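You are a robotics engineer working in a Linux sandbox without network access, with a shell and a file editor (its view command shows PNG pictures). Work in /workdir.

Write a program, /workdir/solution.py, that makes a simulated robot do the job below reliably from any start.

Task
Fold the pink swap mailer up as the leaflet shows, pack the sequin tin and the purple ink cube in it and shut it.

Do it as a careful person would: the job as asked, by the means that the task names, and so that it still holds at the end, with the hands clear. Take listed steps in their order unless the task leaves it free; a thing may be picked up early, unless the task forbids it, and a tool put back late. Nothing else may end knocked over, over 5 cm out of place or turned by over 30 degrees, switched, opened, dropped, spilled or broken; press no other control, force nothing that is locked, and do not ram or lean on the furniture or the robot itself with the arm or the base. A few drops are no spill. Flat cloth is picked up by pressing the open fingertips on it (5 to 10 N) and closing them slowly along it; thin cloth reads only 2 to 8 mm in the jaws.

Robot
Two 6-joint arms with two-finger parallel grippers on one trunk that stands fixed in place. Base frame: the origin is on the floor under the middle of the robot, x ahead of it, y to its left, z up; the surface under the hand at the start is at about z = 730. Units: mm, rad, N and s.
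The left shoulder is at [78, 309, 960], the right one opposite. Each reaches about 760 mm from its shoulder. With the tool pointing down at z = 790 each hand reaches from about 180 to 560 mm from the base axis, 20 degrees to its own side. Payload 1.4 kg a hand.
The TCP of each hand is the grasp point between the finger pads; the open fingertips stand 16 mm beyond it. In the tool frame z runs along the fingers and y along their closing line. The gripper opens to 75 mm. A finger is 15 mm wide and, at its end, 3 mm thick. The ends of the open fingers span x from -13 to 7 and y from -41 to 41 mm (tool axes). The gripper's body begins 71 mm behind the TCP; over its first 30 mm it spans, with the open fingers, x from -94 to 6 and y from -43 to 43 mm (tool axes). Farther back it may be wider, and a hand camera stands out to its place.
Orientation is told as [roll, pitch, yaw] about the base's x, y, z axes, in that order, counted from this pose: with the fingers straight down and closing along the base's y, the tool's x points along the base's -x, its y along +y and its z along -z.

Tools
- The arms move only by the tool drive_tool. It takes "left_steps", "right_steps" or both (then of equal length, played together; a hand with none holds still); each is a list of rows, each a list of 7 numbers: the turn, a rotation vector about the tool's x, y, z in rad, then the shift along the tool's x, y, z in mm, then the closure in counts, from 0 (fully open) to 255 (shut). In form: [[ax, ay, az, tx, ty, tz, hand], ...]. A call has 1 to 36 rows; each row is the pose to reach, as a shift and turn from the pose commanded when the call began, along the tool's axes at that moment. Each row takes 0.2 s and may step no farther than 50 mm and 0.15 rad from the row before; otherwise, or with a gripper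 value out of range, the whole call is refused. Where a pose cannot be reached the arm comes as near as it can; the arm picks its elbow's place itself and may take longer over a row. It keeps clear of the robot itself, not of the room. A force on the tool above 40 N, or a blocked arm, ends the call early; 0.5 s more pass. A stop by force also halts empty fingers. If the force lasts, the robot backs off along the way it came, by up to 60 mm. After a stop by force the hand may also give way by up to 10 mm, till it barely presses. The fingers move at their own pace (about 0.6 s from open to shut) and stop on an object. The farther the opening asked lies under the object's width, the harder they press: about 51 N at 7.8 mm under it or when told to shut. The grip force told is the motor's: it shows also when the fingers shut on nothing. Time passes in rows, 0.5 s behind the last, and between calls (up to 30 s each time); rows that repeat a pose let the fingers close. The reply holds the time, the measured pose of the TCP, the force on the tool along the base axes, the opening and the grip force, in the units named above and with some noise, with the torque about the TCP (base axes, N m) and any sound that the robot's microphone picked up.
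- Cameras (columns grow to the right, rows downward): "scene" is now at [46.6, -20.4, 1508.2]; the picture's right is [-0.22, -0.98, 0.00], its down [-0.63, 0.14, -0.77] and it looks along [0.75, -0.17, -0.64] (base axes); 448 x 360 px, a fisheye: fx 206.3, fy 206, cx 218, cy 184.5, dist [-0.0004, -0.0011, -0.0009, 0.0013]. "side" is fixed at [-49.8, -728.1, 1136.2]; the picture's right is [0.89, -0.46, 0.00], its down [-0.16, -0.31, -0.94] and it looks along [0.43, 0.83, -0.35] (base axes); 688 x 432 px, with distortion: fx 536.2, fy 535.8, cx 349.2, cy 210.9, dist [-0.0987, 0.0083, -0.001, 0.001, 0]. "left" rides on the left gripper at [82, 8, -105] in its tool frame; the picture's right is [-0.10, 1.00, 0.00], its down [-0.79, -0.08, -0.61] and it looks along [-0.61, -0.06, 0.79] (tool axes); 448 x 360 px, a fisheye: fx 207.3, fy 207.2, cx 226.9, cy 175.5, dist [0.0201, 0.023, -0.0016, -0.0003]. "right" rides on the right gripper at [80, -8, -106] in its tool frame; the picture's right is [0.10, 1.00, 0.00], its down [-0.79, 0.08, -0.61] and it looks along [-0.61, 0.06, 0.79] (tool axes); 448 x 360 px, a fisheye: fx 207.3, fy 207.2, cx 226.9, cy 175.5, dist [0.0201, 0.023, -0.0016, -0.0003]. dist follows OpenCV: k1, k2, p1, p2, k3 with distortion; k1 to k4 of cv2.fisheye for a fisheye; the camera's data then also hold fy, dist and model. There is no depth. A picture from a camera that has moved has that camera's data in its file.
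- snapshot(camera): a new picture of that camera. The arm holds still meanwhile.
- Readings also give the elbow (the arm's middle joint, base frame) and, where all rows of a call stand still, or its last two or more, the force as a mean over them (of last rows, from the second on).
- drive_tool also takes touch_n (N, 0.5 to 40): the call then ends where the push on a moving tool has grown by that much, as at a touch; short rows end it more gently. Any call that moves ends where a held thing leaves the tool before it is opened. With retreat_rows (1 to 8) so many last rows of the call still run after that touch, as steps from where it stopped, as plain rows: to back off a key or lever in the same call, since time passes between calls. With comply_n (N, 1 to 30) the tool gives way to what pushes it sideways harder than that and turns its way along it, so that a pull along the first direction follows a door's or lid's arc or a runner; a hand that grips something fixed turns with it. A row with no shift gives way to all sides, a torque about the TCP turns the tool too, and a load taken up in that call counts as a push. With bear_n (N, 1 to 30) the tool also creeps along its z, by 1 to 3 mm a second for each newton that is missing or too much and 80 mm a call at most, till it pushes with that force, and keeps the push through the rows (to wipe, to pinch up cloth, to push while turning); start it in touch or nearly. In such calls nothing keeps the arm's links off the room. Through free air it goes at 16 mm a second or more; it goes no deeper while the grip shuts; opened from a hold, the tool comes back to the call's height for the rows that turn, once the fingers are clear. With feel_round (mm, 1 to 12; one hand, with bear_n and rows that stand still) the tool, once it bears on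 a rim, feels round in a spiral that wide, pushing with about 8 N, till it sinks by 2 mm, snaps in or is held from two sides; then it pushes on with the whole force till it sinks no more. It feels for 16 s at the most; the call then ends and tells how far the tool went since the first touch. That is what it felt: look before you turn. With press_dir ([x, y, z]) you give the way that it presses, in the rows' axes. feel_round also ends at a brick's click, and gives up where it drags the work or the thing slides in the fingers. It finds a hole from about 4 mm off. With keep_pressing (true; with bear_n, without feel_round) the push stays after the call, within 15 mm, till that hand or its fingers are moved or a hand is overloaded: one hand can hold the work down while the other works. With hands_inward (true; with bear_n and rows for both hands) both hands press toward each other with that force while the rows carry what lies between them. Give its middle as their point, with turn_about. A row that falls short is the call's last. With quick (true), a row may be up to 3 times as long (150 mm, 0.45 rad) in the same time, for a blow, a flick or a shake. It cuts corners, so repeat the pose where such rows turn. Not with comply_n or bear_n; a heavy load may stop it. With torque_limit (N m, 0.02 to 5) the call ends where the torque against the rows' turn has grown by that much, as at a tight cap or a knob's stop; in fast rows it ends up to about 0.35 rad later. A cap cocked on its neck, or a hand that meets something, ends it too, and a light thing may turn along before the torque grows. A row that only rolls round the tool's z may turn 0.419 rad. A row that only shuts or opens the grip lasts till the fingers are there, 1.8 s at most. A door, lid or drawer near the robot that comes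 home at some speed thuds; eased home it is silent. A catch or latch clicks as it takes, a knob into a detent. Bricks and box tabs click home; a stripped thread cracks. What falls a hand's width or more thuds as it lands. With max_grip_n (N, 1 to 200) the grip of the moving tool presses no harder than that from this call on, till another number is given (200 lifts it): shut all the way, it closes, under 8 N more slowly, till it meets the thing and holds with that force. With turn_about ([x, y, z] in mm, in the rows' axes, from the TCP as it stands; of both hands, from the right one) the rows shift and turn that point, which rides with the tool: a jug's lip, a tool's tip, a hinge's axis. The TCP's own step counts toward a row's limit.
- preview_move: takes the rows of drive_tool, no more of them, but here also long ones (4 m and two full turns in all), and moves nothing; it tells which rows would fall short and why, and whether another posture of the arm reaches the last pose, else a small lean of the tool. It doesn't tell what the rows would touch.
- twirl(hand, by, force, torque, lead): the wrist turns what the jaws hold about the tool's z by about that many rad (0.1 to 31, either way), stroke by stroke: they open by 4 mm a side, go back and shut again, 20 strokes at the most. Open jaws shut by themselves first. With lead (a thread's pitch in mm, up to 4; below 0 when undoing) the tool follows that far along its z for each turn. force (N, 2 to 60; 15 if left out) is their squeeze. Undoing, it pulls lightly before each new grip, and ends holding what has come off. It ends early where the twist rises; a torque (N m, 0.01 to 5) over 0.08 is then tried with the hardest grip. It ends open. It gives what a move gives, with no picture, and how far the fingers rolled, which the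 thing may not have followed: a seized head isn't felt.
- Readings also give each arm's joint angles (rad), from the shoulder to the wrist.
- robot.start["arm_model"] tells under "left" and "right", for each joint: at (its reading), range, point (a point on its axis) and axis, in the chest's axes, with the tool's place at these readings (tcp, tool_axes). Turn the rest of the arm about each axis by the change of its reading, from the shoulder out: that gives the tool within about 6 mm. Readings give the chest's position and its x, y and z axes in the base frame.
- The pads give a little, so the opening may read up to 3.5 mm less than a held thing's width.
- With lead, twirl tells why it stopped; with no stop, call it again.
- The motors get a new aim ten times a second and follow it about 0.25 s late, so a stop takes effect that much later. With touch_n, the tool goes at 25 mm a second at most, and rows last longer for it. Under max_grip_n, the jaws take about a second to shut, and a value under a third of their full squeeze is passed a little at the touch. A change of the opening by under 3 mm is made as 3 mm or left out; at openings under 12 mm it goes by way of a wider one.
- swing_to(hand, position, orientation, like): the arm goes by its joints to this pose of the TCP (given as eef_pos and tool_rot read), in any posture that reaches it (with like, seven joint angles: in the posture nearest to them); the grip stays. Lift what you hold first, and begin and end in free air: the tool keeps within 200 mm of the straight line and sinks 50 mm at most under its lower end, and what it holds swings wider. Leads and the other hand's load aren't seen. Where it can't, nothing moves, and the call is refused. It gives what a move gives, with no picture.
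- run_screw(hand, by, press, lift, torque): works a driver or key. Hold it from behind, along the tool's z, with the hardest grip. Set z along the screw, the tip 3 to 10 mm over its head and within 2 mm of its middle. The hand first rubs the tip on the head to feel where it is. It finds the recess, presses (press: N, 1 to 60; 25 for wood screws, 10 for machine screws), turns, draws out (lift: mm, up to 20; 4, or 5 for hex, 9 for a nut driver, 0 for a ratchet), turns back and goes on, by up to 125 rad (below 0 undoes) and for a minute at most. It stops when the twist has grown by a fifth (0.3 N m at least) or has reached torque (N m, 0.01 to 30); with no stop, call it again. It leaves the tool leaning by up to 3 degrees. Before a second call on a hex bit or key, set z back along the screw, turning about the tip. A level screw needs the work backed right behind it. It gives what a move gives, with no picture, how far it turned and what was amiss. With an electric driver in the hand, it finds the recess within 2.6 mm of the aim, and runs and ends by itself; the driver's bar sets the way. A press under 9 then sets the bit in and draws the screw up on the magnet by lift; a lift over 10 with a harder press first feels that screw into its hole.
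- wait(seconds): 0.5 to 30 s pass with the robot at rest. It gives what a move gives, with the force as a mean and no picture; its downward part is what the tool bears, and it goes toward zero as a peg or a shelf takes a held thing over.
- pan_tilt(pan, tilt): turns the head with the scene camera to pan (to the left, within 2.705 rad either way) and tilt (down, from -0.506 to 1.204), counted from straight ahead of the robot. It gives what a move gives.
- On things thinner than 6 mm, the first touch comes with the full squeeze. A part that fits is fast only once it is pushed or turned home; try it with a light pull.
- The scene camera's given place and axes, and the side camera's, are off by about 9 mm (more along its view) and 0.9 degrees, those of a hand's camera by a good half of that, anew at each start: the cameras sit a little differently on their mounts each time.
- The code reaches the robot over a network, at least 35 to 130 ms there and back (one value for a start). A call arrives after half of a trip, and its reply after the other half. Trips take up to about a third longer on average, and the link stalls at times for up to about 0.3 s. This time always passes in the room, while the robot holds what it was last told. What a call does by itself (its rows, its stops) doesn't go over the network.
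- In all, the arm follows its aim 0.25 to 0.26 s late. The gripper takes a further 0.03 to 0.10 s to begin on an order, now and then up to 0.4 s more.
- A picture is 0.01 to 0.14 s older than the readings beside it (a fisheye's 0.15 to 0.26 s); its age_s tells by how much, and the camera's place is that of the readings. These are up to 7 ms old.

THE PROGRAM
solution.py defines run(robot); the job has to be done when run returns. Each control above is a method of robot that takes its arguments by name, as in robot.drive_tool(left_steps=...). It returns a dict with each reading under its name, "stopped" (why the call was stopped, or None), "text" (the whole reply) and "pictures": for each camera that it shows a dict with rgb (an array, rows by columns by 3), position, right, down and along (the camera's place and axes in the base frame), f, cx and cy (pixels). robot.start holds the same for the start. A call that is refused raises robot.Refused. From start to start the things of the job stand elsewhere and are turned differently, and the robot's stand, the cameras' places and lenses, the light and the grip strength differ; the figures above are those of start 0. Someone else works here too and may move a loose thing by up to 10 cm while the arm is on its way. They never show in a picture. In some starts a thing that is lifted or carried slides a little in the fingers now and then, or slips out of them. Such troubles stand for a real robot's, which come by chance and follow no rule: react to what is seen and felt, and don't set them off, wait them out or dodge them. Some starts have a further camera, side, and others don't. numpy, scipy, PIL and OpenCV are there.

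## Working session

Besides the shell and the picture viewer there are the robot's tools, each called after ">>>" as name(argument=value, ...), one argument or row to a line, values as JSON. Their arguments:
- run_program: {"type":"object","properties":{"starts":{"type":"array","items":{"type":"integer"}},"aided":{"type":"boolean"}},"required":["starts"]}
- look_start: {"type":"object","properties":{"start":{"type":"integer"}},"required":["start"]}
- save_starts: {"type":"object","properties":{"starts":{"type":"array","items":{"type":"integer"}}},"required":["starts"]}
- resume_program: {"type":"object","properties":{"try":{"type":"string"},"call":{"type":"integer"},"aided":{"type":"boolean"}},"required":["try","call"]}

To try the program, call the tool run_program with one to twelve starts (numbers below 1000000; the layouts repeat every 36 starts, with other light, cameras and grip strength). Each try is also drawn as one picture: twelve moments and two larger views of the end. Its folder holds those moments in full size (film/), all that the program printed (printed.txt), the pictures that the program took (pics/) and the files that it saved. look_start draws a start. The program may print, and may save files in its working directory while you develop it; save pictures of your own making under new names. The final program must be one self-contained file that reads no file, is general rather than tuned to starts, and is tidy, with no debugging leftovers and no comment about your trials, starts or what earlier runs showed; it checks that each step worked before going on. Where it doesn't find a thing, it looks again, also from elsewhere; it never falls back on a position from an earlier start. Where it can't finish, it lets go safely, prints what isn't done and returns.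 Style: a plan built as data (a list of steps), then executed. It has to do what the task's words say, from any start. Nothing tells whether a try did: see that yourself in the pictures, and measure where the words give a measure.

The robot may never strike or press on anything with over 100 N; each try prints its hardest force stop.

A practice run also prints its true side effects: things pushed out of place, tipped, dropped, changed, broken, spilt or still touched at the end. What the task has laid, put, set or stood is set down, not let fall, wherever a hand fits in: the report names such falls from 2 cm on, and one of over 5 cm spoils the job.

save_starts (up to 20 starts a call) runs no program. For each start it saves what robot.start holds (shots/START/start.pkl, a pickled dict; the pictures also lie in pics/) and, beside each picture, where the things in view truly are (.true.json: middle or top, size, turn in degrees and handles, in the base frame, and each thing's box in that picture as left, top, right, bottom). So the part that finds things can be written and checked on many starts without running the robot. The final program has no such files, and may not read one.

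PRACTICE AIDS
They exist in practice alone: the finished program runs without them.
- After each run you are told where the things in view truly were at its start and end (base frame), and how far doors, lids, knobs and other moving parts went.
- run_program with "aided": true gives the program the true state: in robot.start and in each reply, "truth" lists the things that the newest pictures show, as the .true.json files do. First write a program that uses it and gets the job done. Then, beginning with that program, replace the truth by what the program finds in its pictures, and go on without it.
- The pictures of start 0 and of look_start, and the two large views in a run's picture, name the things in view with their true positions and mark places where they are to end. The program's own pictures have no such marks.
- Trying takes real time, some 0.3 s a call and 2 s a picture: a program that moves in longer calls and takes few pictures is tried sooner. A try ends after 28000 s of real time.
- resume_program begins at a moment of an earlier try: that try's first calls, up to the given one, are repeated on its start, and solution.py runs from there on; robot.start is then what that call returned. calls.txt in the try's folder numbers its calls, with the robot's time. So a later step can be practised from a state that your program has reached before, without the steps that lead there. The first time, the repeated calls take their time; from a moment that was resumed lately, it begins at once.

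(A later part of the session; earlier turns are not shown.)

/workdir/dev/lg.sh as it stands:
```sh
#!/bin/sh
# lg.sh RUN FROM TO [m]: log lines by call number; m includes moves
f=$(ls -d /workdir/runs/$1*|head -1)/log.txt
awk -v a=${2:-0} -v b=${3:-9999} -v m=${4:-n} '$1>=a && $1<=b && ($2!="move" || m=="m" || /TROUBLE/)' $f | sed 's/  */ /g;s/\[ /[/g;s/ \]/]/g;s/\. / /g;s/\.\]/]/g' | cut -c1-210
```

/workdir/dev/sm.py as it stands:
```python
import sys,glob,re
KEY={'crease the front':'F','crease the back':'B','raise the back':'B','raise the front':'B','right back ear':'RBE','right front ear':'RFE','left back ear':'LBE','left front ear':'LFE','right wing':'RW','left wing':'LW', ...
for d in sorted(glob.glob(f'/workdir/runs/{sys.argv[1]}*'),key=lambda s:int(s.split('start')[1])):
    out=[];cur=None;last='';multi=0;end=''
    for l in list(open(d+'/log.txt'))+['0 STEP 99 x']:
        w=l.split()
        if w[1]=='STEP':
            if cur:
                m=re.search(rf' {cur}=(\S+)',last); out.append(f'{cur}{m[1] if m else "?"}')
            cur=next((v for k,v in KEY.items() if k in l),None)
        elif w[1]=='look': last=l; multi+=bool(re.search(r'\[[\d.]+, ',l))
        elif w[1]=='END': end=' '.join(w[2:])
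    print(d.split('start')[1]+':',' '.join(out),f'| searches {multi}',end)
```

>>> run_program(
  starts=[2,4,5,6,7,8,9,20,27,34],
  aided=true,
)

```text
start 2: the program ran to its end; ended at 820 s after 442 calls; force stops 0; side effects: none; picture: runs/079_start2/film.png
truly, at the start (base frame, mm): pink swap mailer middle [389.0, 27.0, 731.0], turned -57.0 degrees; sequin tin middle [431.0, -280.0, 739.0], turned 89.0 degrees; pink swap mailer inside top [393.0, 29.0, 732.0], turned -57.0 degrees; purple ink cube middle [520.0, 297.0, 739.0], turned 111.0 degrees; pink swap mailer right front ear middle [381.0, -97.0, 731.0], turned to -0.0 degrees (shut 90.0, open 0.0); pink swap mailer front wall middle [326.0, -14.0, 731.0], turned to 0.0 degrees (shut 90.0, open 0.0); pink swap mailer right outer wall middle [446.0, -62.0, 731.0], turned to -0.0 degrees (shut 90.0, open 0.0); pink swap mailer right wall top middle [460.0, -84.0, 731.0], turned to -0.0 degrees (shut 90.0, open 0.0); pink swap mailer right inner wall middle [474.0, -106.0, 731.0], turned to -0.0 degrees (shut 90.0, open 0.0); pink swap mailer left front ear middle [274.0, 72.0, 731.0], turned to -0.0 degrees (shut 90.0, open 0.0); teal pennant middle [332.0, 485.0, 738.0], turned -90.0 degrees; pink swap mailer right back ear middle [505.0, -19.0, 731.0], turned to 0.0 degrees (shut 90.0, open 0.0); pink swap mailer back wall middle [453.0, 67.0, 731.0], turned to -0.0 degrees (shut 90.0, open 0.0); pink pennant middle [332.0, 585.0, 738.0], turned -90.0 degrees; pink swap mailer left outer wall middle [333.0, 115.0, 731.0], turned to -0.0 degrees (shut 90.0, open 0.0); purple pennant middle [402.0, 460.0, 738.0], turned -90.0 degrees
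truly, at the end (base frame, mm): pink swap mailer middle [413.0, 14.0, 731.0], turned -92.0 degrees; sequin tin middle [405.0, -13.0, 741.0], turned 84.0 degrees; pink swap mailer inside top [417.0, 14.0, 732.0], turned -92.0 degrees; purple ink cube middle [412.0, 37.0, 741.0], turned 88.0 degrees; pink swap mailer right wall top middle [410.0, -65.0, 779.0], turned to 88.3 degrees (shut 90.0, open 0.0); pink swap mailer front wall middle [362.0, 16.0, 755.0], turned to 89.0 degrees (shut 90.0, open 0.0); pink swap mailer right back ear middle [439.0, -66.0, 753.0], turned to 89.4 degrees (shut 90.0, open 0.0); pink swap mailer tuck flap middle [364.0, 15.0, 754.0], turned to 88.6 degrees (shut 90.0, open 0.0); pink swap mailer right lid wing middle [409.0, -56.0, 760.0], turned to 99.2 degrees (shut 90.0, open 0.0); pink swap mailer right inner wall middle [410.0, -62.0, 756.0], turned to 90.9 degrees (shut 90.0, open 0.0); pink swap mailer right outer wall middle [410.0, -67.0, 755.0], turned to 89.4 degrees (shut 90.0, open 0.0); pink swap mailer lid middle [413.0, 14.0, 777.0], turned to 90.9 degrees (shut 90.0, open 0.0); pink swap mailer left front ear middle [386.0, 93.0, 754.0], turned to 89.4 degrees (shut 90.0, open 0.0); pink swap mailer left wall top middle [416.0, 93.0, 779.0], turned to 88.8 degrees (shut 90.0, open 0.0); pink swap mailer back wall middle [463.0, 12.0, 755.0], turned to 91.4 degrees (shut 90.0, open 0.0); pink swap mailer left lid wing middle [414.0, 85.0, 759.0], turned to 95.0 degrees (shut 90.0, open 0.0)
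truly, parts that move: pink swap mailer right front ear turns from 90 (shut) to 0 (open) degrees: -0 at the start, -0 to 153.6 on the way, 89.4 at the end; pink swap mailer front wall turns from 90 (shut) to 0 (open) degrees: 0 at the start, 0 to 90.9 on the way, 89 at the end; pink swap mailer right outer wall turns from 90 (shut) to 0 (open) degrees: -0 at the start, -0 to 90.5 on the way, 89.4 at the end; pink swap mailer right wall top turns from 90 (shut) to 0 (open) degrees: -0 at the start, -0.3 to 103 on the way, 88.3 at the end; pink swap mailer right inner wall turns from 90 (shut) to 0 (open) degrees: -0 at the start, -0.5 to 106.1 on the way, 90.9 at the end; pink swap mailer left front ear turns from 90 (shut) to 0 (open) degrees: -0 at the start, -0 to 155.2 on the way, 89.4 at the end; pink swap mailer right back ear turns from 90 (shut) to 0 (open) degrees: 0 at the start, -60.2 to 147.3 on the way, 89.4 at the end; pink swap mailer back wall turns from 90 (shut) to 0 (open) degrees: -0 at the start, -0.1 to 158 on the way, 91.4 at the end

start 4: the program ran to its end; ended at 948 s after 493 calls; force stops 0; side effects: none; picture: runs/079_start4/film.png
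truly, at the start (base frame, mm): pink swap mailer middle [432.0, -82.0, 731.0], turned -164.0 degrees; sequin tin middle [594.0, -280.0, 739.0], turned 173.0 degrees; pink swap mailer inside top [433.0, -86.0, 732.0], turned -164.0 degrees; purple ink cube middle [531.0, 227.0, 739.0], turned 149.0 degrees; pink pennant middle [382.0, 535.0, 738.0], turned -90.0 degrees; teal pennant middle [382.0, 435.0, 738.0], turned -90.0 degrees; yellow pennant middle [452.0, 485.0, 738.0], turned -90.0 degrees; purple pennant middle [452.0, 410.0, 738.0], turned -90.0 degrees; beige release board middle [487.0, 482.0, 732.0], turned -90.0 degrees; letter c sticker middle [522.0, 535.0, 738.0], turned -90.0 degrees; letter r sticker middle [522.0, 435.0, 738.0], turned -90.0 degrees; letter u sticker middle [592.0, 485.0, 738.0], turned -90.0 degrees; letter t sticker middle [592.0, 410.0, 738.0], turned -90.0 degrees; layout page middle [482.0, 750.0, 731.0], turned -90.0 degrees; pink swap mailer right lid wing middle [387.0, -251.0, 731.0], turned to 0.0 degrees (shut 90.0, open 0.0); pink swap mailer tuck flap middle [492.0, -293.0, 731.0], turned to -0.0 degrees (shut 90.0, open 0.0)
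truly, at the end (base frame, mm): pink swap mailer middle [469.0, 6.0, 731.0], turned -92.0 degrees; sequin tin middle [443.0, -19.0, 741.0], turned 166.0 degrees; pink swap mailer inside top [473.0, 6.0, 732.0], turned -92.0 degrees; purple ink cube middle [437.0, 33.0, 741.0], turned 178.0 degrees; pink swap mailer front wall middle [419.0, 7.0, 755.0], turned to 90.8 degrees (shut 90.0, open 0.0); pink swap mailer lid middle [520.0, 4.0, 829.0], turned to -2.4 degrees (shut 90.0, open 0.0); pink swap mailer back wall middle [520.0, 4.0, 755.0], turned to 91.1 degrees (shut 90.0, open 0.0); pink swap mailer left front ear middle [443.0, 85.0, 753.0], turned to 89.4 degrees (shut 90.0, open 0.0); pink swap mailer left inner wall middle [472.0, 82.0, 756.0], turned to 90.9 degrees (shut 90.0, open 0.0); pink swap mailer left wall top middle [472.0, 85.0, 779.0], turned to 88.2 degrees (shut 90.0, open 0.0); pink swap mailer left outer wall middle [472.0, 87.0, 755.0], turned to 89.4 degrees (shut 90.0, open 0.0); pink swap mailer right lid wing middle [501.0, -66.0, 831.0], turned to 96.4 degrees (shut 90.0, open 0.0); pink swap mailer right back ear middle [496.0, -74.0, 753.0], turned to 89.4 degrees (shut 90.0, open 0.0); pink swap mailer left back ear middle [500.0, 84.0, 753.0], turned to 89.4 degrees (shut 90.0, open 0.0); pink swap mailer tuck flap middle [502.0, 5.0, 887.0], turned to 68.9 degrees (shut 90.0, open 0.0); pink swap mailer left lid wing middle [505.0, 79.0, 831.0], turned to 85.9 degrees (shut 90.0, open 0.0)
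truly, parts that move: pink swap mailer right lid wing turns from 90 (shut) to 0 (open) degrees: 0 at the start, 0 to 164.9 on the way, 96.4 at the end; pink swap mailer tuck flap turns from 90 (shut) to 0 (open) degrees: -0 at the start, -9.1 to 116.2 on the way, 68.9 at the end; pink swap mailer right back ear turns from 90 (shut) to 0 (open) degrees: 0 at the start, -54.5 to 147.6 on the way, 89.4 at the end; pink swap mailer lid turns from 90 (shut) to 0 (open) degrees: -0 at the start, -30.9 to 14.5 on the way, -2.4 at the end; pink swap mailer right inner wall turns from 90 (shut) to 0 (open) degrees: -0 at the start, -0.5 to 109.7 on the way, 91.3 at the end; pink swap mailer right outer wall turns from 90 (shut) to 0 (open) degrees: -0 at the start, -0 to 90.5 on the way, 89.5 at the end; pink swap mailer right wall top turns from 90 (shut) to 0 (open) degrees: -0 at the start, -0.7 to 102.8 on the way, 87.8 at the end; pink swap mailer right front ear turns from 90 (shut) to 0 (open) degrees: -0 at the start, -0 to 155.8 on the way, 89.4 at the end
449 shut the lid: the lid is caught
471 shut the lid: the lid is caught
493 shut the lid: the lid is caught
FAILED 25 shut the lid

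start 5: the program ran to its end; ended at 926 s after 484 calls; force stops 0; side effects: none; picture: runs/079_start5/film.png
truly, at the start (base frame, mm): pink swap mailer middle [443.0, -74.0, 731.0], turned 110.0 degrees; sequin tin middle [592.0, -319.0, 739.0], turned -104.0 degrees; pink swap mailer inside top [439.0, -76.0, 732.0], turned 110.0 degrees; purple ink cube middle [372.0, 326.0, 739.0], turned 123.0 degrees; pink swap mailer right inner wall middle [388.0, 73.0, 731.0], turned to 0.0 degrees (shut 90.0, open 0.0); pink swap mailer right wall top middle [397.0, 49.0, 731.0], turned to 0.0 degrees (shut 90.0, open 0.0); pink swap mailer right outer wall middle [406.0, 24.0, 731.0], turned to -0.0 degrees (shut 90.0, open 0.0); pink swap mailer right front ear middle [477.0, 46.0, 731.0], turned to -0.0 degrees (shut 90.0, open 0.0); pink swap mailer right back ear middle [339.0, -6.0, 731.0], turned to 0.0 degrees (shut 90.0, open 0.0); pink swap mailer right lid wing middle [270.0, -43.0, 731.0], turned to 0.0 degrees (shut 90.0, open 0.0); pink swap mailer front wall middle [513.0, -48.0, 731.0], turned to 0.0 degrees (shut 90.0, open 0.0); pink swap mailer back wall middle [373.0, -100.0, 731.0], turned to -0.0 degrees (shut 90.0, open 0.0); pink swap mailer lid middle [304.0, -126.0, 731.0], turned to -0.0 degrees (shut 90.0, open 0.0); pink swap mailer tuck flap middle [237.0, -151.0, 731.0], turned to -0.0 degrees (shut 90.0, open 0.0); pink swap mailer left lid wing middle [333.0, -211.0, 731.0], turned to 0.0 degrees (shut 90.0, open 0.0); pink swap mailer left outer wall middle [480.0, -172.0, 731.0], turned to -0.0 degrees (shut 90.0, open 0.0)
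truly, at the end (base frame, mm): pink swap mailer middle [446.0, -1.0, 731.0], turned -92.0 degrees; sequin tin middle [419.0, -25.0, 741.0], turned -100.0 degrees; pink swap mailer inside top [450.0, -1.0, 732.0], turned -92.0 degrees; purple ink cube middle [413.0, 27.0, 741.0], turned 88.0 degrees; pink swap mailer front wall middle [395.0, 1.0, 755.0], turned to 90.8 degrees (shut 90.0, open 0.0); pink swap mailer lid middle [502.0, -2.0, 829.0], turned to -8.1 degrees (shut 90.0, open 0.0); pink swap mailer left front ear middle [419.0, 79.0, 753.0], turned to 89.4 degrees (shut 90.0, open 0.0); pink swap mailer back wall middle [496.0, -2.0, 755.0], turned to 91.1 degrees (shut 90.0, open 0.0); pink swap mailer right lid wing middle [483.0, -72.0, 833.0], turned to 97.6 degrees (shut 90.0, open 0.0); pink swap mailer left inner wall middle [448.0, 75.0, 756.0], turned to 90.2 degrees (shut 90.0, open 0.0); pink swap mailer left wall top middle [448.0, 78.0, 779.0], turned to 89.0 degrees (shut 90.0, open 0.0); pink swap mailer left outer wall middle [448.0, 80.0, 755.0], turned to 89.4 degrees (shut 90.0, open 0.0); pink swap mailer tuck flap middle [489.0, -2.0, 888.0], turned to 69.5 degrees (shut 90.0, open 0.0); pink swap mailer right back ear middle [473.0, -80.0, 753.0], turned to 89.4 degrees (shut 90.0, open 0.0); pink swap mailer left lid wing middle [487.0, 69.0, 833.0], turned to 95.4 degrees (shut 90.0, open 0.0); pink swap mailer left back ear middle [477.0, 77.0, 753.0], turned to 89.4 degrees (shut 90.0, open 0.0)
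truly, parts that move: pink swap mailer right inner wall turns from 90 (shut) to 0 (open) degrees: 0 at the start, -0.2 to 108.9 on the way, 91.2 at the end; pink swap mailer right wall top turns from 90 (shut) to 0 (open) degrees: 0 at the start, -0.1 to 102.8 on the way, 87.9 at the end; pink swap mailer right outer wall turns from 90 (shut) to 0 (open) degrees: -0 at the start, -0 to 90.5 on the way, 89.4 at the end; pink swap mailer right front ear turns from 90 (shut) to 0 (open) degrees: -0 at the start, -0.3 to 154.9 on the way, 89.4 at the end; pink swap mailer right back ear turns from 90 (shut) to 0 (open) degrees: 0 at the start, -57.9 to 146.8 on the way, 89.4 at the end; pink swap mailer right lid wing turns from 90 (shut) to 0 (open) degrees: 0 at the start, 0 to 166.9 on the way, 97.6 at the end; pink swap mailer front wall turns from 90 (shut) to 0 (open) degrees: 0 at the start, 0 to 91.6 on the way, 90.8 at the end; pink swap mailer back wall turns from 90 (shut) to 0 (open) degrees: -0 at the start, -0.1 to 157.4 on the way, 91.1 at the end
303 fold the right wing: it did not come out as it should
440 shut the lid: the lid is caught
462 shut the lid: the lid is caught
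484 shut the lid: the lid is caught
FAILED 25 shut the lid

start 6: the program ran to its end; ended at 918 s after 496 calls; force stops 0; side effects: none; picture: runs/079_start6/film.png
truly, at the start (base frame, mm): pink swap mailer middle [353.0, 10.0, 731.0], turned -96.0 degrees; sequin tin middle [315.0, -257.0, 739.0], turned -69.0 degrees; pink swap mailer inside top [356.0, 9.0, 732.0], turned -96.0 degrees; purple ink cube middle [566.0, 202.0, 739.0], turned -54.0 degrees; teal pennant middle [332.0, 535.0, 738.0], turned -90.0 degrees; purple pennant middle [402.0, 510.0, 738.0], turned -90.0 degrees; yellow pennant middle [402.0, 585.0, 738.0], turned -90.0 degrees; pink pennant middle [332.0, 635.0, 738.0], turned -90.0 degrees; beige release board middle [437.0, 582.0, 732.0], turned -90.0 degrees; letter r sticker middle [472.0, 535.0, 738.0], turned -90.0 degrees; pink swap mailer right wall top middle [340.0, -121.0, 731.0], turned to -0.0 degrees (shut 90.0, open 0.0); pink swap mailer right inner wall middle [337.0, -146.0, 731.0], turned to -0.0 degrees (shut 90.0, open 0.0); pink swap mailer right outer wall middle [342.0, -95.0, 731.0], turned to -0.0 degrees (shut 90.0, open 0.0); pink swap mailer right front ear middle [270.0, -83.0, 731.0], turned to -0.0 degrees (shut 90.0, open 0.0); letter c sticker middle [472.0, 635.0, 738.0], turned -90.0 degrees; pink swap mailer right back ear middle [416.0, -97.0, 731.0], turned to 0.0 degrees (shut 90.0, open 0.0)
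truly, at the end (base frame, mm): pink swap mailer middle [419.0, 15.0, 731.0], turned -92.0 degrees; sequin tin middle [409.0, -12.0, 741.0], turned -111.0 degrees; pink swap mailer inside top [423.0, 15.0, 732.0], turned -92.0 degrees; purple ink cube middle [424.0, 38.0, 741.0], turned -3.0 degrees; pink swap mailer right wall top middle [417.0, -64.0, 779.0], turned to 88.0 degrees (shut 90.0, open 0.0); pink swap mailer front wall middle [368.0, 16.0, 755.0], turned to 89.0 degrees (shut 90.0, open 0.0); pink swap mailer right back ear middle [445.0, -65.0, 753.0], turned to 89.4 degrees (shut 90.0, open 0.0); pink swap mailer tuck flap middle [370.0, 16.0, 754.0], turned to 88.6 degrees (shut 90.0, open 0.0); pink swap mailer right lid wing middle [416.0, -55.0, 760.0], turned to 99.1 degrees (shut 90.0, open 0.0); pink swap mailer right inner wall middle [417.0, -61.0, 756.0], turned to 91.2 degrees (shut 90.0, open 0.0); pink swap mailer right outer wall middle [417.0, -66.0, 755.0], turned to 89.4 degrees (shut 90.0, open 0.0); pink swap mailer left front ear middle [392.0, 94.0, 754.0], turned to 89.4 degrees (shut 90.0, open 0.0); pink swap mailer lid middle [419.0, 15.0, 777.0], turned to 90.9 degrees (shut 90.0, open 0.0); pink swap mailer left wall top middle [421.0, 93.0, 779.0], turned to 89.6 degrees (shut 90.0, open 0.0); pink swap mailer back wall middle [469.0, 13.0, 755.0], turned to 91.4 degrees (shut 90.0, open 0.0); pink swap mailer left lid wing middle [420.0, 86.0, 759.0], turned to 95.3 degrees (shut 90.0, open 0.0)
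truly, parts that move: pink swap mailer right wall top turns from 90 (shut) to 0 (open) degrees: -0 at the start, -0.7 to 102 on the way, 88 at the end; pink swap mailer right inner wall turns from 90 (shut) to 0 (open) degrees: -0 at the start, -0.6 to 108.1 on the way, 91.2 at the end; pink swap mailer right outer wall turns from 90 (shut) to 0 (open) degrees: -0 at the start, -0 to 90.4 on the way, 89.4 at the end; pink swap mailer right front ear turns from 90 (shut) to 0 (open) degrees: -0 at the start, -0 to 153.3 on the way, 89.4 at the end; pink swap mailer right back ear turns from 90 (shut) to 0 (open) degrees: 0 at the start, -56.9 to 146.2 on the way, 89.4 at the end; pink swap mailer front wall turns from 90 (shut) to 0 (open) degrees: 0 at the start, 0 to 90.6 on the way, 89 at the end; pink swap mailer left inner wall turns from 90 (shut) to 0 (open) degrees: -0 at the start, -0 to 106.8 on the way, 89.5 at the end; pink swap mailer left wall top turns from 90 (shut) to 0 (open) degrees: -0 at the start, -0 to 103.3 on the way, 89.6 at the end

start 7: the program ran to its end; ended at 997 s after 525 calls; force stops 0; side effects: none; picture: runs/079_start7/film.png
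truly, at the start (base frame, mm): pink swap mailer middle [407.0, -99.0, 731.0], turned -94.0 degrees; sequin tin middle [412.0, -331.0, 739.0], turned -56.0 degrees; pink swap mailer inside top [411.0, -100.0, 732.0], turned -94.0 degrees; purple ink cube middle [425.0, 238.0, 739.0], turned -61.0 degrees; pink swap mailer left front ear middle [341.0, 6.0, 731.0], turned to -0.0 degrees (shut 90.0, open 0.0); pink swap mailer left inner wall middle [419.0, 57.0, 731.0], turned to -0.0 degrees (shut 90.0, open 0.0); pink swap mailer left wall top middle [417.0, 31.0, 731.0], turned to -0.0 degrees (shut 90.0, open 0.0); pink swap mailer left outer wall middle [415.0, 5.0, 731.0], turned to -0.0 degrees (shut 90.0, open 0.0); pink swap mailer right front ear middle [326.0, -194.0, 731.0], turned to -0.0 degrees (shut 90.0, open 0.0); pink swap mailer right wall top middle [397.0, -230.0, 731.0], turned to -0.0 degrees (shut 90.0, open 0.0); pink swap mailer right outer wall middle [399.0, -204.0, 731.0], turned to -0.0 degrees (shut 90.0, open 0.0); pink swap mailer right inner wall middle [395.0, -256.0, 731.0], turned to -0.0 degrees (shut 90.0, open 0.0); pink swap mailer front wall middle [332.0, -94.0, 731.0], turned to 0.0 degrees (shut 90.0, open 0.0); pink swap mailer left back ear middle [488.0, -5.0, 731.0], turned to 0.0 degrees (shut 90.0, open 0.0); pink swap mailer right back ear middle [472.0, -205.0, 731.0], turned to 0.0 degrees (shut 90.0, open 0.0); pink swap mailer back wall middle [482.0, -105.0, 731.0], turned to -0.0 degrees (shut 90.0, open 0.0)
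truly, at the end (base frame, mm): pink swap mailer middle [431.0, 7.0, 731.0], turned -97.0 degrees; sequin tin middle [424.0, -20.0, 741.0], turned -82.0 degrees; pink swap mailer inside top [435.0, 6.0, 732.0], turned -97.0 degrees; purple ink cube middle [432.0, 30.0, 741.0], turned -99.0 degrees; pink swap mailer right wall top middle [421.0, -72.0, 779.0], turned to 88.1 degrees (shut 90.0, open 0.0); pink swap mailer right back ear middle [450.0, -75.0, 753.0], turned to 89.4 degrees (shut 90.0, open 0.0); pink swap mailer front wall middle [380.0, 13.0, 755.0], turned to 89.0 degrees (shut 90.0, open 0.0); pink swap mailer right lid wing middle [421.0, -64.0, 759.0], turned to 92.7 degrees (shut 90.0, open 0.0); pink swap mailer tuck flap middle [382.0, 12.0, 754.0], turned to 88.6 degrees (shut 90.0, open 0.0); pink swap mailer right inner wall middle [422.0, -69.0, 756.0], turned to 91.0 degrees (shut 90.0, open 0.0); pink swap mailer right outer wall middle [421.0, -74.0, 755.0], turned to 89.4 degrees (shut 90.0, open 0.0); pink swap mailer left front ear middle [411.0, 88.0, 754.0], turned to 89.4 degrees (shut 90.0, open 0.0); pink swap mailer lid middle [431.0, 7.0, 777.0], turned to 90.9 degrees (shut 90.0, open 0.0); pink swap mailer left wall top middle [440.0, 85.0, 779.0], turned to 88.2 degrees (shut 90.0, open 0.0); pink swap mailer left lid wing middle [438.0, 78.0, 759.0], turned to 94.3 degrees (shut 90.0, open 0.0); pink swap mailer back wall middle [481.0, 1.0, 755.0], turned to 91.5 degrees (shut 90.0, open 0.0)
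truly, parts that move: pink swap mailer left front ear turns from 90 (shut) to 0 (open) degrees: -0 at the start, -0 to 154.3 on the way, 89.4 at the end; pink swap mailer left inner wall turns from 90 (shut) to 0 (open) degrees: -0 at the start, -0 to 108.4 on the way, 90.9 at the end; pink swap mailer left wall top turns from 90 (shut) to 0 (open) degrees: -0 at the start, -0.1 to 102.8 on the way, 88.2 at the end; pink swap mailer left outer wall turns from 90 (shut) to 0 (open) degrees: -0 at the start, -0 to 90.5 on the way, 89.4 at the end; pink swap mailer right front ear turns from 90 (shut) to 0 (open) degrees: -0 at the start, -0 to 153.7 on the way, 89.4 at the end; pink swap mailer right wall top turns from 90 (shut) to 0 (open) degrees: -0 at the start, -0 to 101.4 on the way, 88.1 at the end; pink swap mailer right outer wall turns from 90 (shut) to 0 (open) degrees: -0 at the start, -1.1 to 90.5 on the way, 89.4 at the end; pink swap mailer right inner wall turns from 90 (shut) to 0 (open) degrees: -0 at the start, -0 to 108.3 on the way, 91 at the end
323 fold the right wing: it did not come out as it should
415 pack the sequin tin: stopped in row 11 (right hand): the held thing left the tool; the commanded pose is now the measured one
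457 pack the ink cube: stopped in row 9 (left hand): the held thing left the tool; the commanded pose is now the measured one

start 8: the program ran to its end; ended at 899 s after 485 calls; force stops 0; side effects: none; picture: runs/079_start8/film.png
truly, at the start (base frame, mm): pink swap mailer middle [347.0, 42.0, 731.0], turned -96.0 degrees; sequin tin middle [397.0, -184.0, 739.0], turned -117.0 degrees; pink swap mailer inside top [351.0, 42.0, 732.0], turned -96.0 degrees; purple ink cube middle [545.0, 195.0, 739.0], turned 31.0 degrees; pink swap mailer right inner wall middle [331.0, -114.0, 731.0], turned to -0.0 degrees (shut 90.0, open 0.0); pink swap mailer right wall top middle [334.0, -88.0, 731.0], turned to -0.0 degrees (shut 90.0, open 0.0); pink swap mailer right outer wall middle [336.0, -62.0, 731.0], turned to -0.0 degrees (shut 90.0, open 0.0); pink swap mailer left inner wall middle [363.0, 198.0, 731.0], turned to -0.0 degrees (shut 90.0, open 0.0); pink swap mailer left wall top middle [360.0, 173.0, 731.0], turned to -0.0 degrees (shut 90.0, open 0.0); pink swap mailer right front ear middle [264.0, -50.0, 731.0], turned to -0.0 degrees (shut 90.0, open 0.0); pink swap mailer left outer wall middle [357.0, 147.0, 731.0], turned to -0.0 degrees (shut 90.0, open 0.0); pink swap mailer left front ear middle [284.0, 149.0, 731.0], turned to -0.0 degrees (shut 90.0, open 0.0); pink swap mailer right back ear middle [410.0, -65.0, 731.0], turned to 0.0 degrees (shut 90.0, open 0.0); pink swap mailer left back ear middle [430.0, 134.0, 731.0], turned to 0.0 degrees (shut 90.0, open 0.0); pink swap mailer front wall middle [273.0, 50.0, 731.0], turned to 0.0 degrees (shut 90.0, open 0.0); pink swap mailer right lid wing middle [488.0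, -63.0, 731.0], turned to 0.0 degrees (shut 90.0, open 0.0)
truly, at the end (base frame, mm): pink swap mailer middle [419.0, -4.0, 731.0], turned -97.0 degrees; sequin tin middle [408.0, -26.0, 741.0], turned -147.0 degrees; pink swap mailer inside top [423.0, -5.0, 732.0], turned -97.0 degrees; purple ink cube middle [427.0, 21.0, 741.0], turned -5.0 degrees; pink swap mailer right wall top middle [409.0, -82.0, 779.0], turned to 88.4 degrees (shut 90.0, open 0.0); pink swap mailer right back ear middle [438.0, -86.0, 753.0], turned to 89.4 degrees (shut 90.0, open 0.0); pink swap mailer right lid wing middle [409.0, -74.0, 759.0], turned to 96.3 degrees (shut 90.0, open 0.0); pink swap mailer front wall middle [368.0, 2.0, 755.0], turned to 89.1 degrees (shut 90.0, open 0.0); pink swap mailer tuck flap middle [370.0, 2.0, 754.0], turned to 88.6 degrees (shut 90.0, open 0.0); pink swap mailer right inner wall middle [410.0, -79.0, 756.0], turned to 90.7 degrees (shut 90.0, open 0.0); pink swap mailer right outer wall middle [409.0, -84.0, 755.0], turned to 89.4 degrees (shut 90.0, open 0.0); pink swap mailer left front ear middle [400.0, 78.0, 754.0], turned to 89.4 degrees (shut 90.0, open 0.0); pink swap mailer lid middle [419.0, -4.0, 777.0], turned to 90.9 degrees (shut 90.0, open 0.0); pink swap mailer left wall top middle [429.0, 74.0, 779.0], turned to 89.3 degrees (shut 90.0, open 0.0); pink swap mailer back wall middle [469.0, -10.0, 755.0], turned to 91.4 degrees (shut 90.0, open 0.0); pink swap mailer left lid wing middle [427.0, 68.0, 759.0], turned to 89.7 degrees (shut 90.0, open 0.0)
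truly, parts that move: pink swap mailer right inner wall turns from 90 (shut) to 0 (open) degrees: -0 at the start, -0.4 to 106.4 on the way, 90.7 at the end; pink swap mailer right wall top turns from 90 (shut) to 0 (open) degrees: -0 at the start, -0.5 to 103.2 on the way, 88.4 at the end; pink swap mailer right outer wall turns from 90 (shut) to 0 (open) degrees: -0 at the start, -0 to 90.5 on the way, 89.4 at the end; pink swap mailer left inner wall turns from 90 (shut) to 0 (open) degrees: -0 at the start, -0 to 108 on the way, 89.8 at the end; pink swap mailer left wall top turns from 90 (shut) to 0 (open) degrees: -0 at the start, -0 to 103.2 on the way, 89.3 at the end; pink swap mailer right front ear turns from 90 (shut) to 0 (open) degrees: -0 at the start, -0 to 154.3 on the way, 89.4 at the end; pink swap mailer left outer wall turns from 90 (shut) to 0 (open) degrees: -0 at the start, -0 to 90.5 on the way, 89.4 at the end; pink swap mailer left front ear turns from 90 (shut) to 0 (open) degrees: -0 at the start, -0 to 154 on the way, 89.4 at the end
398 pack the sequin tin: stopped in row 16 (right hand): the held thing left the tool; the commanded pose is now the measured one

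start 9: the program ran to its end; ended at 867 s after 457 calls; force stops 0; side effects: none; picture: runs/079_start9/film.png
truly, at the start (base frame, mm): pink swap mailer middle [413.0, -225.0, 731.0], turned 50.0 degrees; sequin tin middle [302.0, -431.0, 739.0], turned 18.0 degrees; pink swap mailer inside top [410.0, -222.0, 732.0], turned 50.0 degrees; purple ink cube middle [421.0, 53.0, 739.0], turned 38.0 degrees; pink swap mailer tuck flap middle [245.0, -84.0, 731.0], turned to -0.0 degrees (shut 90.0, open 0.0); pink swap mailer right lid wing middle [355.0, -59.0, 731.0], turned to 0.0 degrees (shut 90.0, open 0.0); pink swap mailer lid middle [299.0, -129.0, 731.0], turned to -0.0 degrees (shut 90.0, open 0.0); pink swap mailer left inner wall middle [312.0, -345.0, 731.0], turned to -0.0 degrees (shut 90.0, open 0.0); pink swap mailer left wall top middle [329.0, -326.0, 731.0], turned to -0.0 degrees (shut 90.0, open 0.0); pink swap mailer right back ear middle [421.0, -101.0, 731.0], turned to 0.0 degrees (shut 90.0, open 0.0); pink swap mailer back wall middle [355.0, -177.0, 731.0], turned to -0.0 degrees (shut 90.0, open 0.0); pink swap mailer left lid wing middle [239.0, -197.0, 731.0], turned to 0.0 degrees (shut 90.0, open 0.0); pink swap mailer left front ear middle [405.0, -349.0, 731.0], turned to -0.0 degrees (shut 90.0, open 0.0); pink swap mailer left outer wall middle [345.0, -305.0, 731.0], turned to -0.0 degrees (shut 90.0, open 0.0); pink swap mailer left back ear middle [292.0, -255.0, 731.0], turned to 0.0 degrees (shut 90.0, open 0.0); pink swap mailer right outer wall middle [480.0, -145.0, 731.0], turned to -0.0 degrees (shut 90.0, open 0.0)
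truly, at the end (base frame, mm): pink swap mailer middle [425.0, 3.0, 731.0], turned -95.0 degrees; sequin tin middle [416.0, -22.0, 741.0], turned 66.0 degrees; pink swap mailer inside top [429.0, 2.0, 732.0], turned -95.0 degrees; purple ink cube middle [434.0, 28.0, 741.0], turned 86.0 degrees; pink swap mailer right wall top middle [418.0, -76.0, 779.0], turned to 88.0 degrees (shut 90.0, open 0.0); pink swap mailer front wall middle [374.0, 7.0, 755.0], turned to 89.0 degrees (shut 90.0, open 0.0); pink swap mailer right back ear middle [447.0, -78.0, 753.0], turned to 89.4 degrees (shut 90.0, open 0.0); pink swap mailer tuck flap middle [376.0, 6.0, 754.0], turned to 88.6 degrees (shut 90.0, open 0.0); pink swap mailer right lid wing middle [418.0, -67.0, 760.0], turned to 97.0 degrees (shut 90.0, open 0.0); pink swap mailer right inner wall middle [419.0, -73.0, 756.0], turned to 91.1 degrees (shut 90.0, open 0.0); pink swap mailer right outer wall middle [418.0, -78.0, 755.0], turned to 89.4 degrees (shut 90.0, open 0.0); pink swap mailer left front ear middle [402.0, 83.0, 754.0], turned to 89.4 degrees (shut 90.0, open 0.0); pink swap mailer lid middle [425.0, 3.0, 777.0], turned to 90.9 degrees (shut 90.0, open 0.0); pink swap mailer left wall top middle [431.0, 81.0, 779.0], turned to 88.2 degrees (shut 90.0, open 0.0); pink swap mailer left lid wing middle [429.0, 73.0, 759.0], turned to 96.2 degrees (shut 90.0, open 0.0); pink swap mailer back wall middle [475.0, -2.0, 755.0], turned to 91.5 degrees (shut 90.0, open 0.0)
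truly, parts that move: pink swap mailer tuck flap turns from 90 (shut) to 0 (open) degrees: -0 at the start, -9.6 to 121 on the way, 88.6 at the end; pink swap mailer right lid wing turns from 90 (shut) to 0 (open) degrees: 0 at the start, 0 to 165.9 on the way, 97 at the end; pink swap mailer lid turns from 90 (shut) to 0 (open) degrees: -0 at the start, -36.4 to 90.9 on the way, 90.9 at the end; pink swap mailer left inner wall turns from 90 (shut) to 0 (open) degrees: -0 at the start, -0 to 108 on the way, 91 at the end; pink swap mailer left wall top turns from 90 (shut) to 0 (open) degrees: -0 at the start, -0 to 103.3 on the way, 88.2 at the end; pink swap mailer right back ear turns from 90 (shut) to 0 (open) degrees: 0 at the start, -50.6 to 146.4 on the way, 89.4 at the end; pink swap mailer back wall turns from 90 (shut) to 0 (open) degrees: -0 at the start, -0.1 to 154.9 on the way, 91.5 at the end; pink swap mailer left lid wing turns from 90 (shut) to 0 (open) degrees: 0 at the start, -0.1 to 164.6 on the way, 96.2 at the end

start 20: the program ran to its end; ended at 865 s after 457 calls; force stops 0; side effects: none; picture: runs/079_start20/film.png
truly, at the start (base frame, mm): pink swap mailer middle [384.0, -64.0, 731.0], turned 5.0 degrees; sequin tin middle [437.0, -279.0, 739.0], turned -120.0 degrees; pink swap mailer inside top [384.0, -60.0, 732.0], turned 5.0 degrees; purple ink cube middle [452.0, 303.0, 739.0], turned 77.0 degrees; pink swap mailer left lid wing middle [282.0, 79.0, 731.0], turned to 0.0 degrees (shut 90.0, open 0.0); pink swap mailer lid middle [372.0, 84.0, 731.0], turned to -0.0 degrees (shut 90.0, open 0.0); pink swap mailer tuck flap middle [367.0, 155.0, 731.0], turned to -0.0 degrees (shut 90.0, open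 0.0); pink swap mailer left front ear middle [290.0, -145.0, 731.0], turned to -0.0 degrees (shut 90.0, open 0.0); pink swap mailer front wall middle [390.0, -138.0, 731.0], turned to 0.0 degrees (shut 90.0, open 0.0); pink swap mailer back wall middle [378.0, 11.0, 731.0], turned to -0.0 degrees (shut 90.0, open 0.0); pink swap mailer left back ear middle [278.0, 1.0, 731.0], turned to 0.0 degrees (shut 90.0, open 0.0); pink swap mailer right lid wing middle [462.0, 93.0, 731.0], turned to 0.0 degrees (shut 90.0, open 0.0); pink swap mailer left outer wall middle [279.0, -72.0, 731.0], turned to -0.0 degrees (shut 90.0, open 0.0); pink swap mailer left wall top middle [253.0, -74.0, 731.0], turned to -0.0 degrees (shut 90.0, open 0.0); pink swap mailer left inner wall middle [227.0, -76.0, 731.0], turned to -0.0 degrees (shut 90.0, open 0.0); pink swap mailer right front ear middle [490.0, -129.0, 731.0], turned to -0.0 degrees (shut 90.0, open 0.0)
truly, at the end (base frame, mm): pink swap mailer middle [460.0, -4.0, 731.0], turned -96.0 degrees; sequin tin middle [432.0, -24.0, 741.0], turned -125.0 degrees; pink swap mailer inside top [464.0, -4.0, 732.0], turned -96.0 degrees; purple ink cube middle [429.0, 27.0, 741.0], turned 84.0 degrees; pink swap mailer front wall middle [409.0, 1.0, 755.0], turned to 90.8 degrees (shut 90.0, open 0.0); pink swap mailer lid middle [512.0, -9.0, 829.0], turned to -3.7 degrees (shut 90.0, open 0.0); pink swap mailer left front ear middle [439.0, 77.0, 753.0], turned to 89.4 degrees (shut 90.0, open 0.0); pink swap mailer back wall middle [510.0, -9.0, 755.0], turned to 91.1 degrees (shut 90.0, open 0.0); pink swap mailer left inner wall middle [467.0, 72.0, 756.0], turned to 90.4 degrees (shut 90.0, open 0.0); pink swap mailer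 left wall top middle [468.0, 74.0, 779.0], turned to 88.7 degrees (shut 90.0, open 0.0); pink swap mailer left outer wall middle [468.0, 77.0, 755.0], turned to 89.4 degrees (shut 90.0, open 0.0); pink swap mailer right lid wing middle [488.0, -77.0, 832.0], turned to 97.0 degrees (shut 90.0, open 0.0); pink swap mailer tuck flap middle [495.0, -8.0, 887.0], turned to 69.8 degrees (shut 90.0, open 0.0); pink swap mailer left back ear middle [496.0, 71.0, 753.0], turned to 89.4 degrees (shut 90.0, open 0.0); pink swap mailer right back ear middle [480.0, -85.0, 753.0], turned to 89.4 degrees (shut 90.0, open 0.0); pink swap mailer left lid wing middle [502.0, 68.0, 832.0], turned to 78.0 degrees (shut 90.0, open 0.0)
truly, parts that move: pink swap mailer left lid wing turns from 90 (shut) to 0 (open) degrees: 0 at the start, 0 to 165.5 on the way, 78 at the end; pink swap mailer lid turns from 90 (shut) to 0 (open) degrees: -0 at the start, -32.4 to 15.9 on the way, -3.7 at the end; pink swap mailer tuck flap turns from 90 (shut) to 0 (open) degrees: -0 at the start, -8.9 to 117.6 on the way, 69.8 at the end; pink swap mailer left front ear turns from 90 (shut) to 0 (open) degrees: -0 at the start, -0 to 154.5 on the way, 89.4 at the end; pink swap mailer front wall turns from 90 (shut) to 0 (open) degrees: 0 at the start, 0 to 91.6 on the way, 90.8 at the end; pink swap mailer back wall turns from 90 (shut) to 0 (open) degrees: -0 at the start, -0.1 to 157.1 on the way, 91.1 at the end; pink swap mailer left back ear turns from 90 (shut) to 0 (open) degrees: 0 at the start, -58.7 to 147.1 on the way, 89.4 at the end; pink swap mailer right lid wing turns from 90 (shut) to 0 (open) degrees: 0 at the start, 0 to 165.9 on the way, 97 at the end
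413 shut the lid: the lid is caught
435 shut the lid: the lid is caught
457 shut the lid: the lid is caught
FAILED 25 shut the lid

start 27: the program ran to its end; ended at 950 s after 501 calls; force stops 0; side effects: none; picture: runs/079_start27/film.png
truly, at the start (base frame, mm): pink swap mailer middle [518.0, -6.0, 731.0], turned 136.0 degrees; sequin tin middle [459.0, -359.0, 739.0], turned -91.0 degrees; pink swap mailer inside top [515.0, -9.0, 732.0], turned 136.0 degrees; purple ink cube middle [519.0, 186.0, 739.0], turned -39.0 degrees; teal pennant middle [482.0, 485.0, 738.0], turned -90.0 degrees; pink pennant middle [482.0, 585.0, 738.0], turned -90.0 degrees; purple pennant middle [552.0, 460.0, 738.0], turned -90.0 degrees; yellow pennant middle [552.0, 535.0, 738.0], turned -90.0 degrees; beige release board middle [587.0, 532.0, 732.0], turned -90.0 degrees; letter r sticker middle [622.0, 485.0, 738.0], turned -90.0 degrees; pink swap mailer tuck flap middle [364.0, -163.0, 731.0], turned to -0.0 degrees (shut 90.0, open 0.0); pink swap mailer right inner wall middle [406.0, 104.0, 731.0], turned to 0.0 degrees (shut 90.0, open 0.0); letter c sticker middle [622.0, 585.0, 738.0], turned -90.0 degrees
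truly, at the end (base frame, mm): pink swap mailer middle [456.0, 0.0, 731.0], turned -94.0 degrees; sequin tin middle [428.0, -26.0, 741.0], turned -88.0 degrees; pink swap mailer inside top [460.0, -1.0, 732.0], turned -94.0 degrees; purple ink cube middle [424.0, 25.0, 741.0], turned -4.0 degrees; pink swap mailer front wall middle [405.0, 3.0, 755.0], turned to 90.9 degrees (shut 90.0, open 0.0); pink swap mailer lid middle [508.0, -4.0, 829.0], turned to -3.6 degrees (shut 90.0, open 0.0); pink swap mailer left front ear middle [432.0, 80.0, 753.0], turned to 89.4 degrees (shut 90.0, open 0.0); pink swap mailer back wall middle [506.0, -4.0, 755.0], turned to 91.1 degrees (shut 90.0, open 0.0); pink swap mailer left inner wall middle [460.0, 75.0, 756.0], turned to 90.6 degrees (shut 90.0, open 0.0); pink swap mailer left wall top middle [460.0, 78.0, 779.0], turned to 88.6 degrees (shut 90.0, open 0.0); pink swap mailer left outer wall middle [461.0, 80.0, 755.0], turned to 89.4 degrees (shut 90.0, open 0.0); pink swap mailer right lid wing middle [486.0, -74.0, 832.0], turned to 94.2 degrees (shut 90.0, open 0.0); pink swap mailer right back ear middle [479.0, -81.0, 753.0], turned to 89.4 degrees (shut 90.0, open 0.0); pink swap mailer tuck flap middle [491.0, -3.0, 887.0], turned to 67.7 degrees (shut 90.0, open 0.0); pink swap mailer left back ear middle [489.0, 76.0, 753.0], turned to 89.4 degrees (shut 90.0, open 0.0); pink swap mailer left lid wing middle [495.0, 68.0, 832.0], turned to 94.5 degrees (shut 90.0, open 0.0)
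truly, parts that move: pink swap mailer tuck flap turns from 90 (shut) to 0 (open) degrees: -0 at the start, -10.6 to 114.4 on the way, 67.7 at the end; pink swap mailer right inner wall turns from 90 (shut) to 0 (open) degrees: 0 at the start, -0.5 to 107.7 on the way, 90.1 at the end; pink swap mailer left lid wing turns from 90 (shut) to 0 (open) degrees: 0 at the start, 0 to 161.5 on the way, 94.5 at the end; pink swap mailer lid turns from 90 (shut) to 0 (open) degrees: -0 at the start, -28.9 to 43.4 on the way, -3.6 at the end; pink swap mailer right lid wing turns from 90 (shut) to 0 (open) degrees: 0 at the start, 0 to 161.3 on the way, 94.2 at the end; pink swap mailer left back ear turns from 90 (shut) to 0 (open) degrees: 0 at the start, -58.8 to 144.1 on the way, 89.4 at the end; pink swap mailer back wall turns from 90 (shut) to 0 (open) degrees: -0 at the start, -0.2 to 157.1 on the way, 91.1 at the end; pink swap mailer right wall top turns from 90 (shut) to 0 (open) degrees: 0 at the start, -0.6 to 102.9 on the way, 89 at the end
438 shut the lid: the lid is caught
460 shut the lid: the lid is caught
501 shut the lid: the lid is caught
FAILED 25 shut the lid

start 34: the program ran to its end; ended at 111 s after 72 calls; force stops 0; side effects: none; picture: runs/079_start34/film.png
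truly, at the start (base frame, mm): pink swap mailer middle [487.0, -36.0, 731.0], turned -65.0 degrees; sequin tin middle [611.0, -303.0, 739.0], turned 61.0 degrees; pink swap mailer inside top [491.0, -34.0, 732.0], turned -65.0 degrees; purple ink cube middle [337.0, 223.0, 739.0], turned 175.0 degrees; pink swap mailer left front ear middle [379.0, 25.0, 731.0], turned to -0.0 degrees (shut 90.0, open 0.0); pink swap mailer left inner wall middle [422.0, 107.0, 731.0], turned to -0.0 degrees (shut 90.0, open 0.0); pink swap mailer left wall top middle [432.0, 84.0, 731.0], turned to -0.0 degrees (shut 90.0, open 0.0); pink swap mailer left outer wall middle [443.0, 60.0, 731.0], turned to -0.0 degrees (shut 90.0, open 0.0); pink swap mailer front wall middle [419.0, -67.0, 731.0], turned to 0.0 degrees (shut 90.0, open 0.0); pink swap mailer left back ear middle [512.0, 86.0, 731.0], turned to 0.0 degrees (shut 90.0, open 0.0); pink swap mailer right front ear middle [463.0, -157.0, 731.0], turned to -0.0 degrees (shut 90.0, open 0.0); pink swap mailer right outer wall middle [531.0, -131.0, 731.0], turned to -0.0 degrees (shut 90.0, open 0.0); pink swap mailer back wall middle [555.0, -4.0, 731.0], turned to -0.0 degrees (shut 90.0, open 0.0); pink swap mailer left lid wing middle [587.0, 109.0, 731.0], turned to 0.0 degrees (shut 90.0, open 0.0); pink swap mailer right wall top middle [542.0, -155.0, 731.0], turned to -0.0 degrees (shut 90.0, open 0.0); pink swap mailer right inner wall middle [553.0, -178.0, 731.0], turned to -0.0 degrees (shut 90.0, open 0.0)
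truly, at the end (base frame, mm): pink swap mailer middle [487.0, -36.0, 731.0], turned -65.0 degrees; sequin tin middle [611.0, -303.0, 739.0], turned 61.0 degrees; pink swap mailer inside top [491.0, -34.0, 732.0], turned -65.0 degrees; purple ink cube middle [337.0, 223.0, 739.0], turned 175.0 degrees; pink swap mailer left inner wall middle [422.0, 107.0, 731.0], turned to -0.0 degrees (shut 90.0, open 0.0); pink swap mailer left wall top middle [432.0, 84.0, 731.0], turned to -0.0 degrees (shut 90.0, open 0.0); pink swap mailer left outer wall middle [443.0, 60.0, 731.0], turned to -0.0 degrees (shut 90.0, open 0.0); pink swap mailer left front ear middle [379.0, 25.0, 731.0], turned to -0.0 degrees (shut 90.0, open 0.0); pink swap mailer left back ear middle [512.0, 86.0, 731.0], turned to 0.0 degrees (shut 90.0, open 0.0); letter t sticker middle [199.0, 426.0, 738.0], turned -45.0 degrees; purple pennant middle [100.0, 327.0, 738.0], turned -45.0 degrees; letter r sticker middle [132.0, 394.0, 738.0], turned -45.0 degrees; pink swap mailer left lid wing middle [587.0, 109.0, 731.0], turned to 0.0 degrees (shut 90.0, open 0.0); pink swap mailer front wall middle [419.0, -67.0, 731.0], turned to 0.0 degrees (shut 90.0, open 0.0); teal pennant middle [33.0, 295.0, 738.0], turned -45.0 degrees; letter u sticker middle [146.0, 479.0, 738.0], turned -45.0 degrees
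truly, parts that move: pink swap mailer left front ear turns from 90 (shut) to 0 (open) degrees: -0 at the start, -0 to -0 on the way, -0 at the end; pink swap mailer left inner wall turns from 90 (shut) to 0 (open) degrees: -0 at the start, -0 to -0 on the way, -0 at the end; pink swap mailer left wall top turns from 90 (shut) to 0 (open) degrees: -0 at the start, -0 to -0 on the way, -0 at the end; pink swap mailer left outer wall turns from 90 (shut) to 0 (open) degrees: -0 at the start, -0 to -0 on the way, -0 at the end; pink swap mailer front wall turns from 90 (shut) to 0 (open) degrees: 0 at the start, 0 to 0 on the way, 0 at the end; pink swap mailer left back ear turns from 90 (shut) to 0 (open) degrees: 0 at the start, 0 to 0 on the way, 0 at the end; pink swap mailer right front ear turns from 90 (shut) to 0 (open) degrees: -0 at the start, -0 to -0 on the way, -0 at the end; pink swap mailer right outer wall turns from 90 (shut) to 0 (open) degrees: -0 at the start, -0 to -0 on the way, -0 at the end
50 stand the ink cube aside: an arm would come too near the robot itself
61 stand the ink cube aside: an arm would come too near the robot itself
72 stand the ink cube aside: an arm would come too near the robot itself
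FAILED 4 stand the ink cube aside
```

```bash
cd /workdir; python3 dev/sm.py 079
```

```text
2: F34/32 B36/35 B96/96 B93/92 RBE86/82 RFE89/86 LBE88/82! LFE86/86 RW96/99 LW96/95 T70/69 L88/91 | searches 0 sim 820 real 1134 cpu 48 pics 131
4: F26/32! B37/36 B94/94 B91/90 RBE89/82! RFE90/87 LBE88/82! LFE89/86 RW96/96 LW100/97 T71/69 L-5 | searches 0 sim 948 real 1202 cpu 61 pics 149
5: F24/33! B37/36 B95/95 B94/92 RBE88/82 RFE88/86 LBE89/80! LFE88/86 RW98/98 LW94/96 T72/70 L-11 | searches 1 sim 926 real 1239 cpu 64 pics 150
6: F27/33! B36/36 B95/95 B91/91 RBE87/81 RFE87/85 LBE89/83! LFE87/88 RW99/99 LW95/95 T74/73 L91/91 | searches 1 sim 918 real 1248 cpu 53 pics 148
7: F23/33! B36/36 B94/94 B90/89 RBE86/80! RFE88/86 LBE90/82! LFE87/86 RW92/93 LW91/94 T74/72 L87/91 | searches 1 sim 997 real 1308 cpu 65 pics 161
8: F26/33! B36/35 B95/96 B93/91 RBE87/82 RFE89/86 LBE87/80! LFE86/86 RW94/96 LW90/90 T76/74 L91/91 | searches 0 sim 899 real 1199 cpu 58 pics 146
9: F28/33 B37/36 B93/93 B90/89 RBE87/81 RFE90/87 LBE87/81! LFE80/86 RW97/97 LW97/96 T73/72 L91/91 | searches 0 sim 867 real 1180 cpu 50 pics 134
20: F24/32! B35/35 B94/95 B92/91 RBE87/82 RFE89/86 LBE89/82! LFE87/86 RW96/97 LW96/97 T71/70 L-6 | searches 0 sim 865 real 1148 cpu 57 pics 137
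27: F23/32! B35/33 B95/95 B92/91 RBE86/81 RFE88/86 LBE86/80! LFE82/86 RW94/94 LW95/94 T70/68 L-8 | searches 0 sim 950 real 1205 cpu 61 pics 154
34:  | searches 0 sim 111 real 101 cpu 17 pics 28
```

```bash
cd /workdir
for s in 4 5 20 27 2 9; do echo "== $s"; sh dev/lg.sh 079_start$s/ 0 999 m 2>/dev/null >/dev/null; awk '/STEP 25/,/PRINT|shut:1625/' runs/079_start$s/log.txt | sed 's/  */ /g;s/\[ /[/g;s/ \]/]/g;s/\. / /g;s/\.\]/]/g' | grep "TIGHT\|look close\|shut:1619" | cut -c1-150; done
```

```text
== 4
445 look close_wings:1593 lr [1.0] [443 3 -96] d [-5.8 -3.3 -0.5] L=-13 T=70/69 LW=100/97 RW=97/96 
448 move shut:1619 l lag [1.9 11.9 10.7] F [-0.8 -2 0.3] g 0.0 r lag [3.4 -20.3 -14.3] F [-0.9 3.9 2.2] g 74.9
== 5
436 look close_wings:1593 lr [0.98] [445 -4 -95] d [2.5 2.8 -0] L=-13 T=71/70 LW=98/96 RW=99/98 
439 move shut:1619 l lag [1.8 14 10.8] F [-0.3 -3.1 1.3] g 0.0 r lag [2.2 -19.4 -15.6] F [-1.6 4.3 2.2] g 74.5
== 20
409 look close_wings:1593 lr [1.0] [443 1 -97] d [-5.6 7.2 0.5] L=-14/-15 T=71/70 LW=101/97 RW=97/97 
412 move shut:1619 l lag [4 12.9 11.4] F [-1.4 -1.9 0.6] g 0.0 r lag [1.1 -20.9 -13.2] F [-0.2 3.9 2] g 74.8
== 27
434 look close_wings:1593 lr [0.99] [446 3 -91] d [-11 2.7 -0.3] L=-9 T=68 LW=99/95 RW=95/94 
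437 move shut:1619 l lag [2.4 12 10.6] F [-1.2 -1.7 -0.6] g 0.0 r lag [0.8 -19.5 -13.3] F [-0.2 4.5 2.9] g 74.7
== 2
417 look close_wings:1593 lr [0.98] [444 -5 -96] d [9.2 -14.9 -1.3] L=-13/-14 T=70/69 LW=100/95 RW=100/99 
420 move shut:1619 l lag [-2 5.1 2.4] F [0.3 -0.4 2.3] g 0.0 r lag [1.8 -4.5 -3.4] F [-0.4 0.6 0.6] g 75.0
== 9
433 look close_wings:1593 lr [0.99] [444 0 -96] d [-3.9 3.3 1] L=-15/-17 T=73/72 LW=100/96 RW=98/97 
436 move shut:1619 l lag [1 4.2 3.4] F [-0.2 -1 -0.6] g 0.0 r lag [1.2 -1.3 -1.8] F [-0.8 2.5 1.1] g 74.9
```

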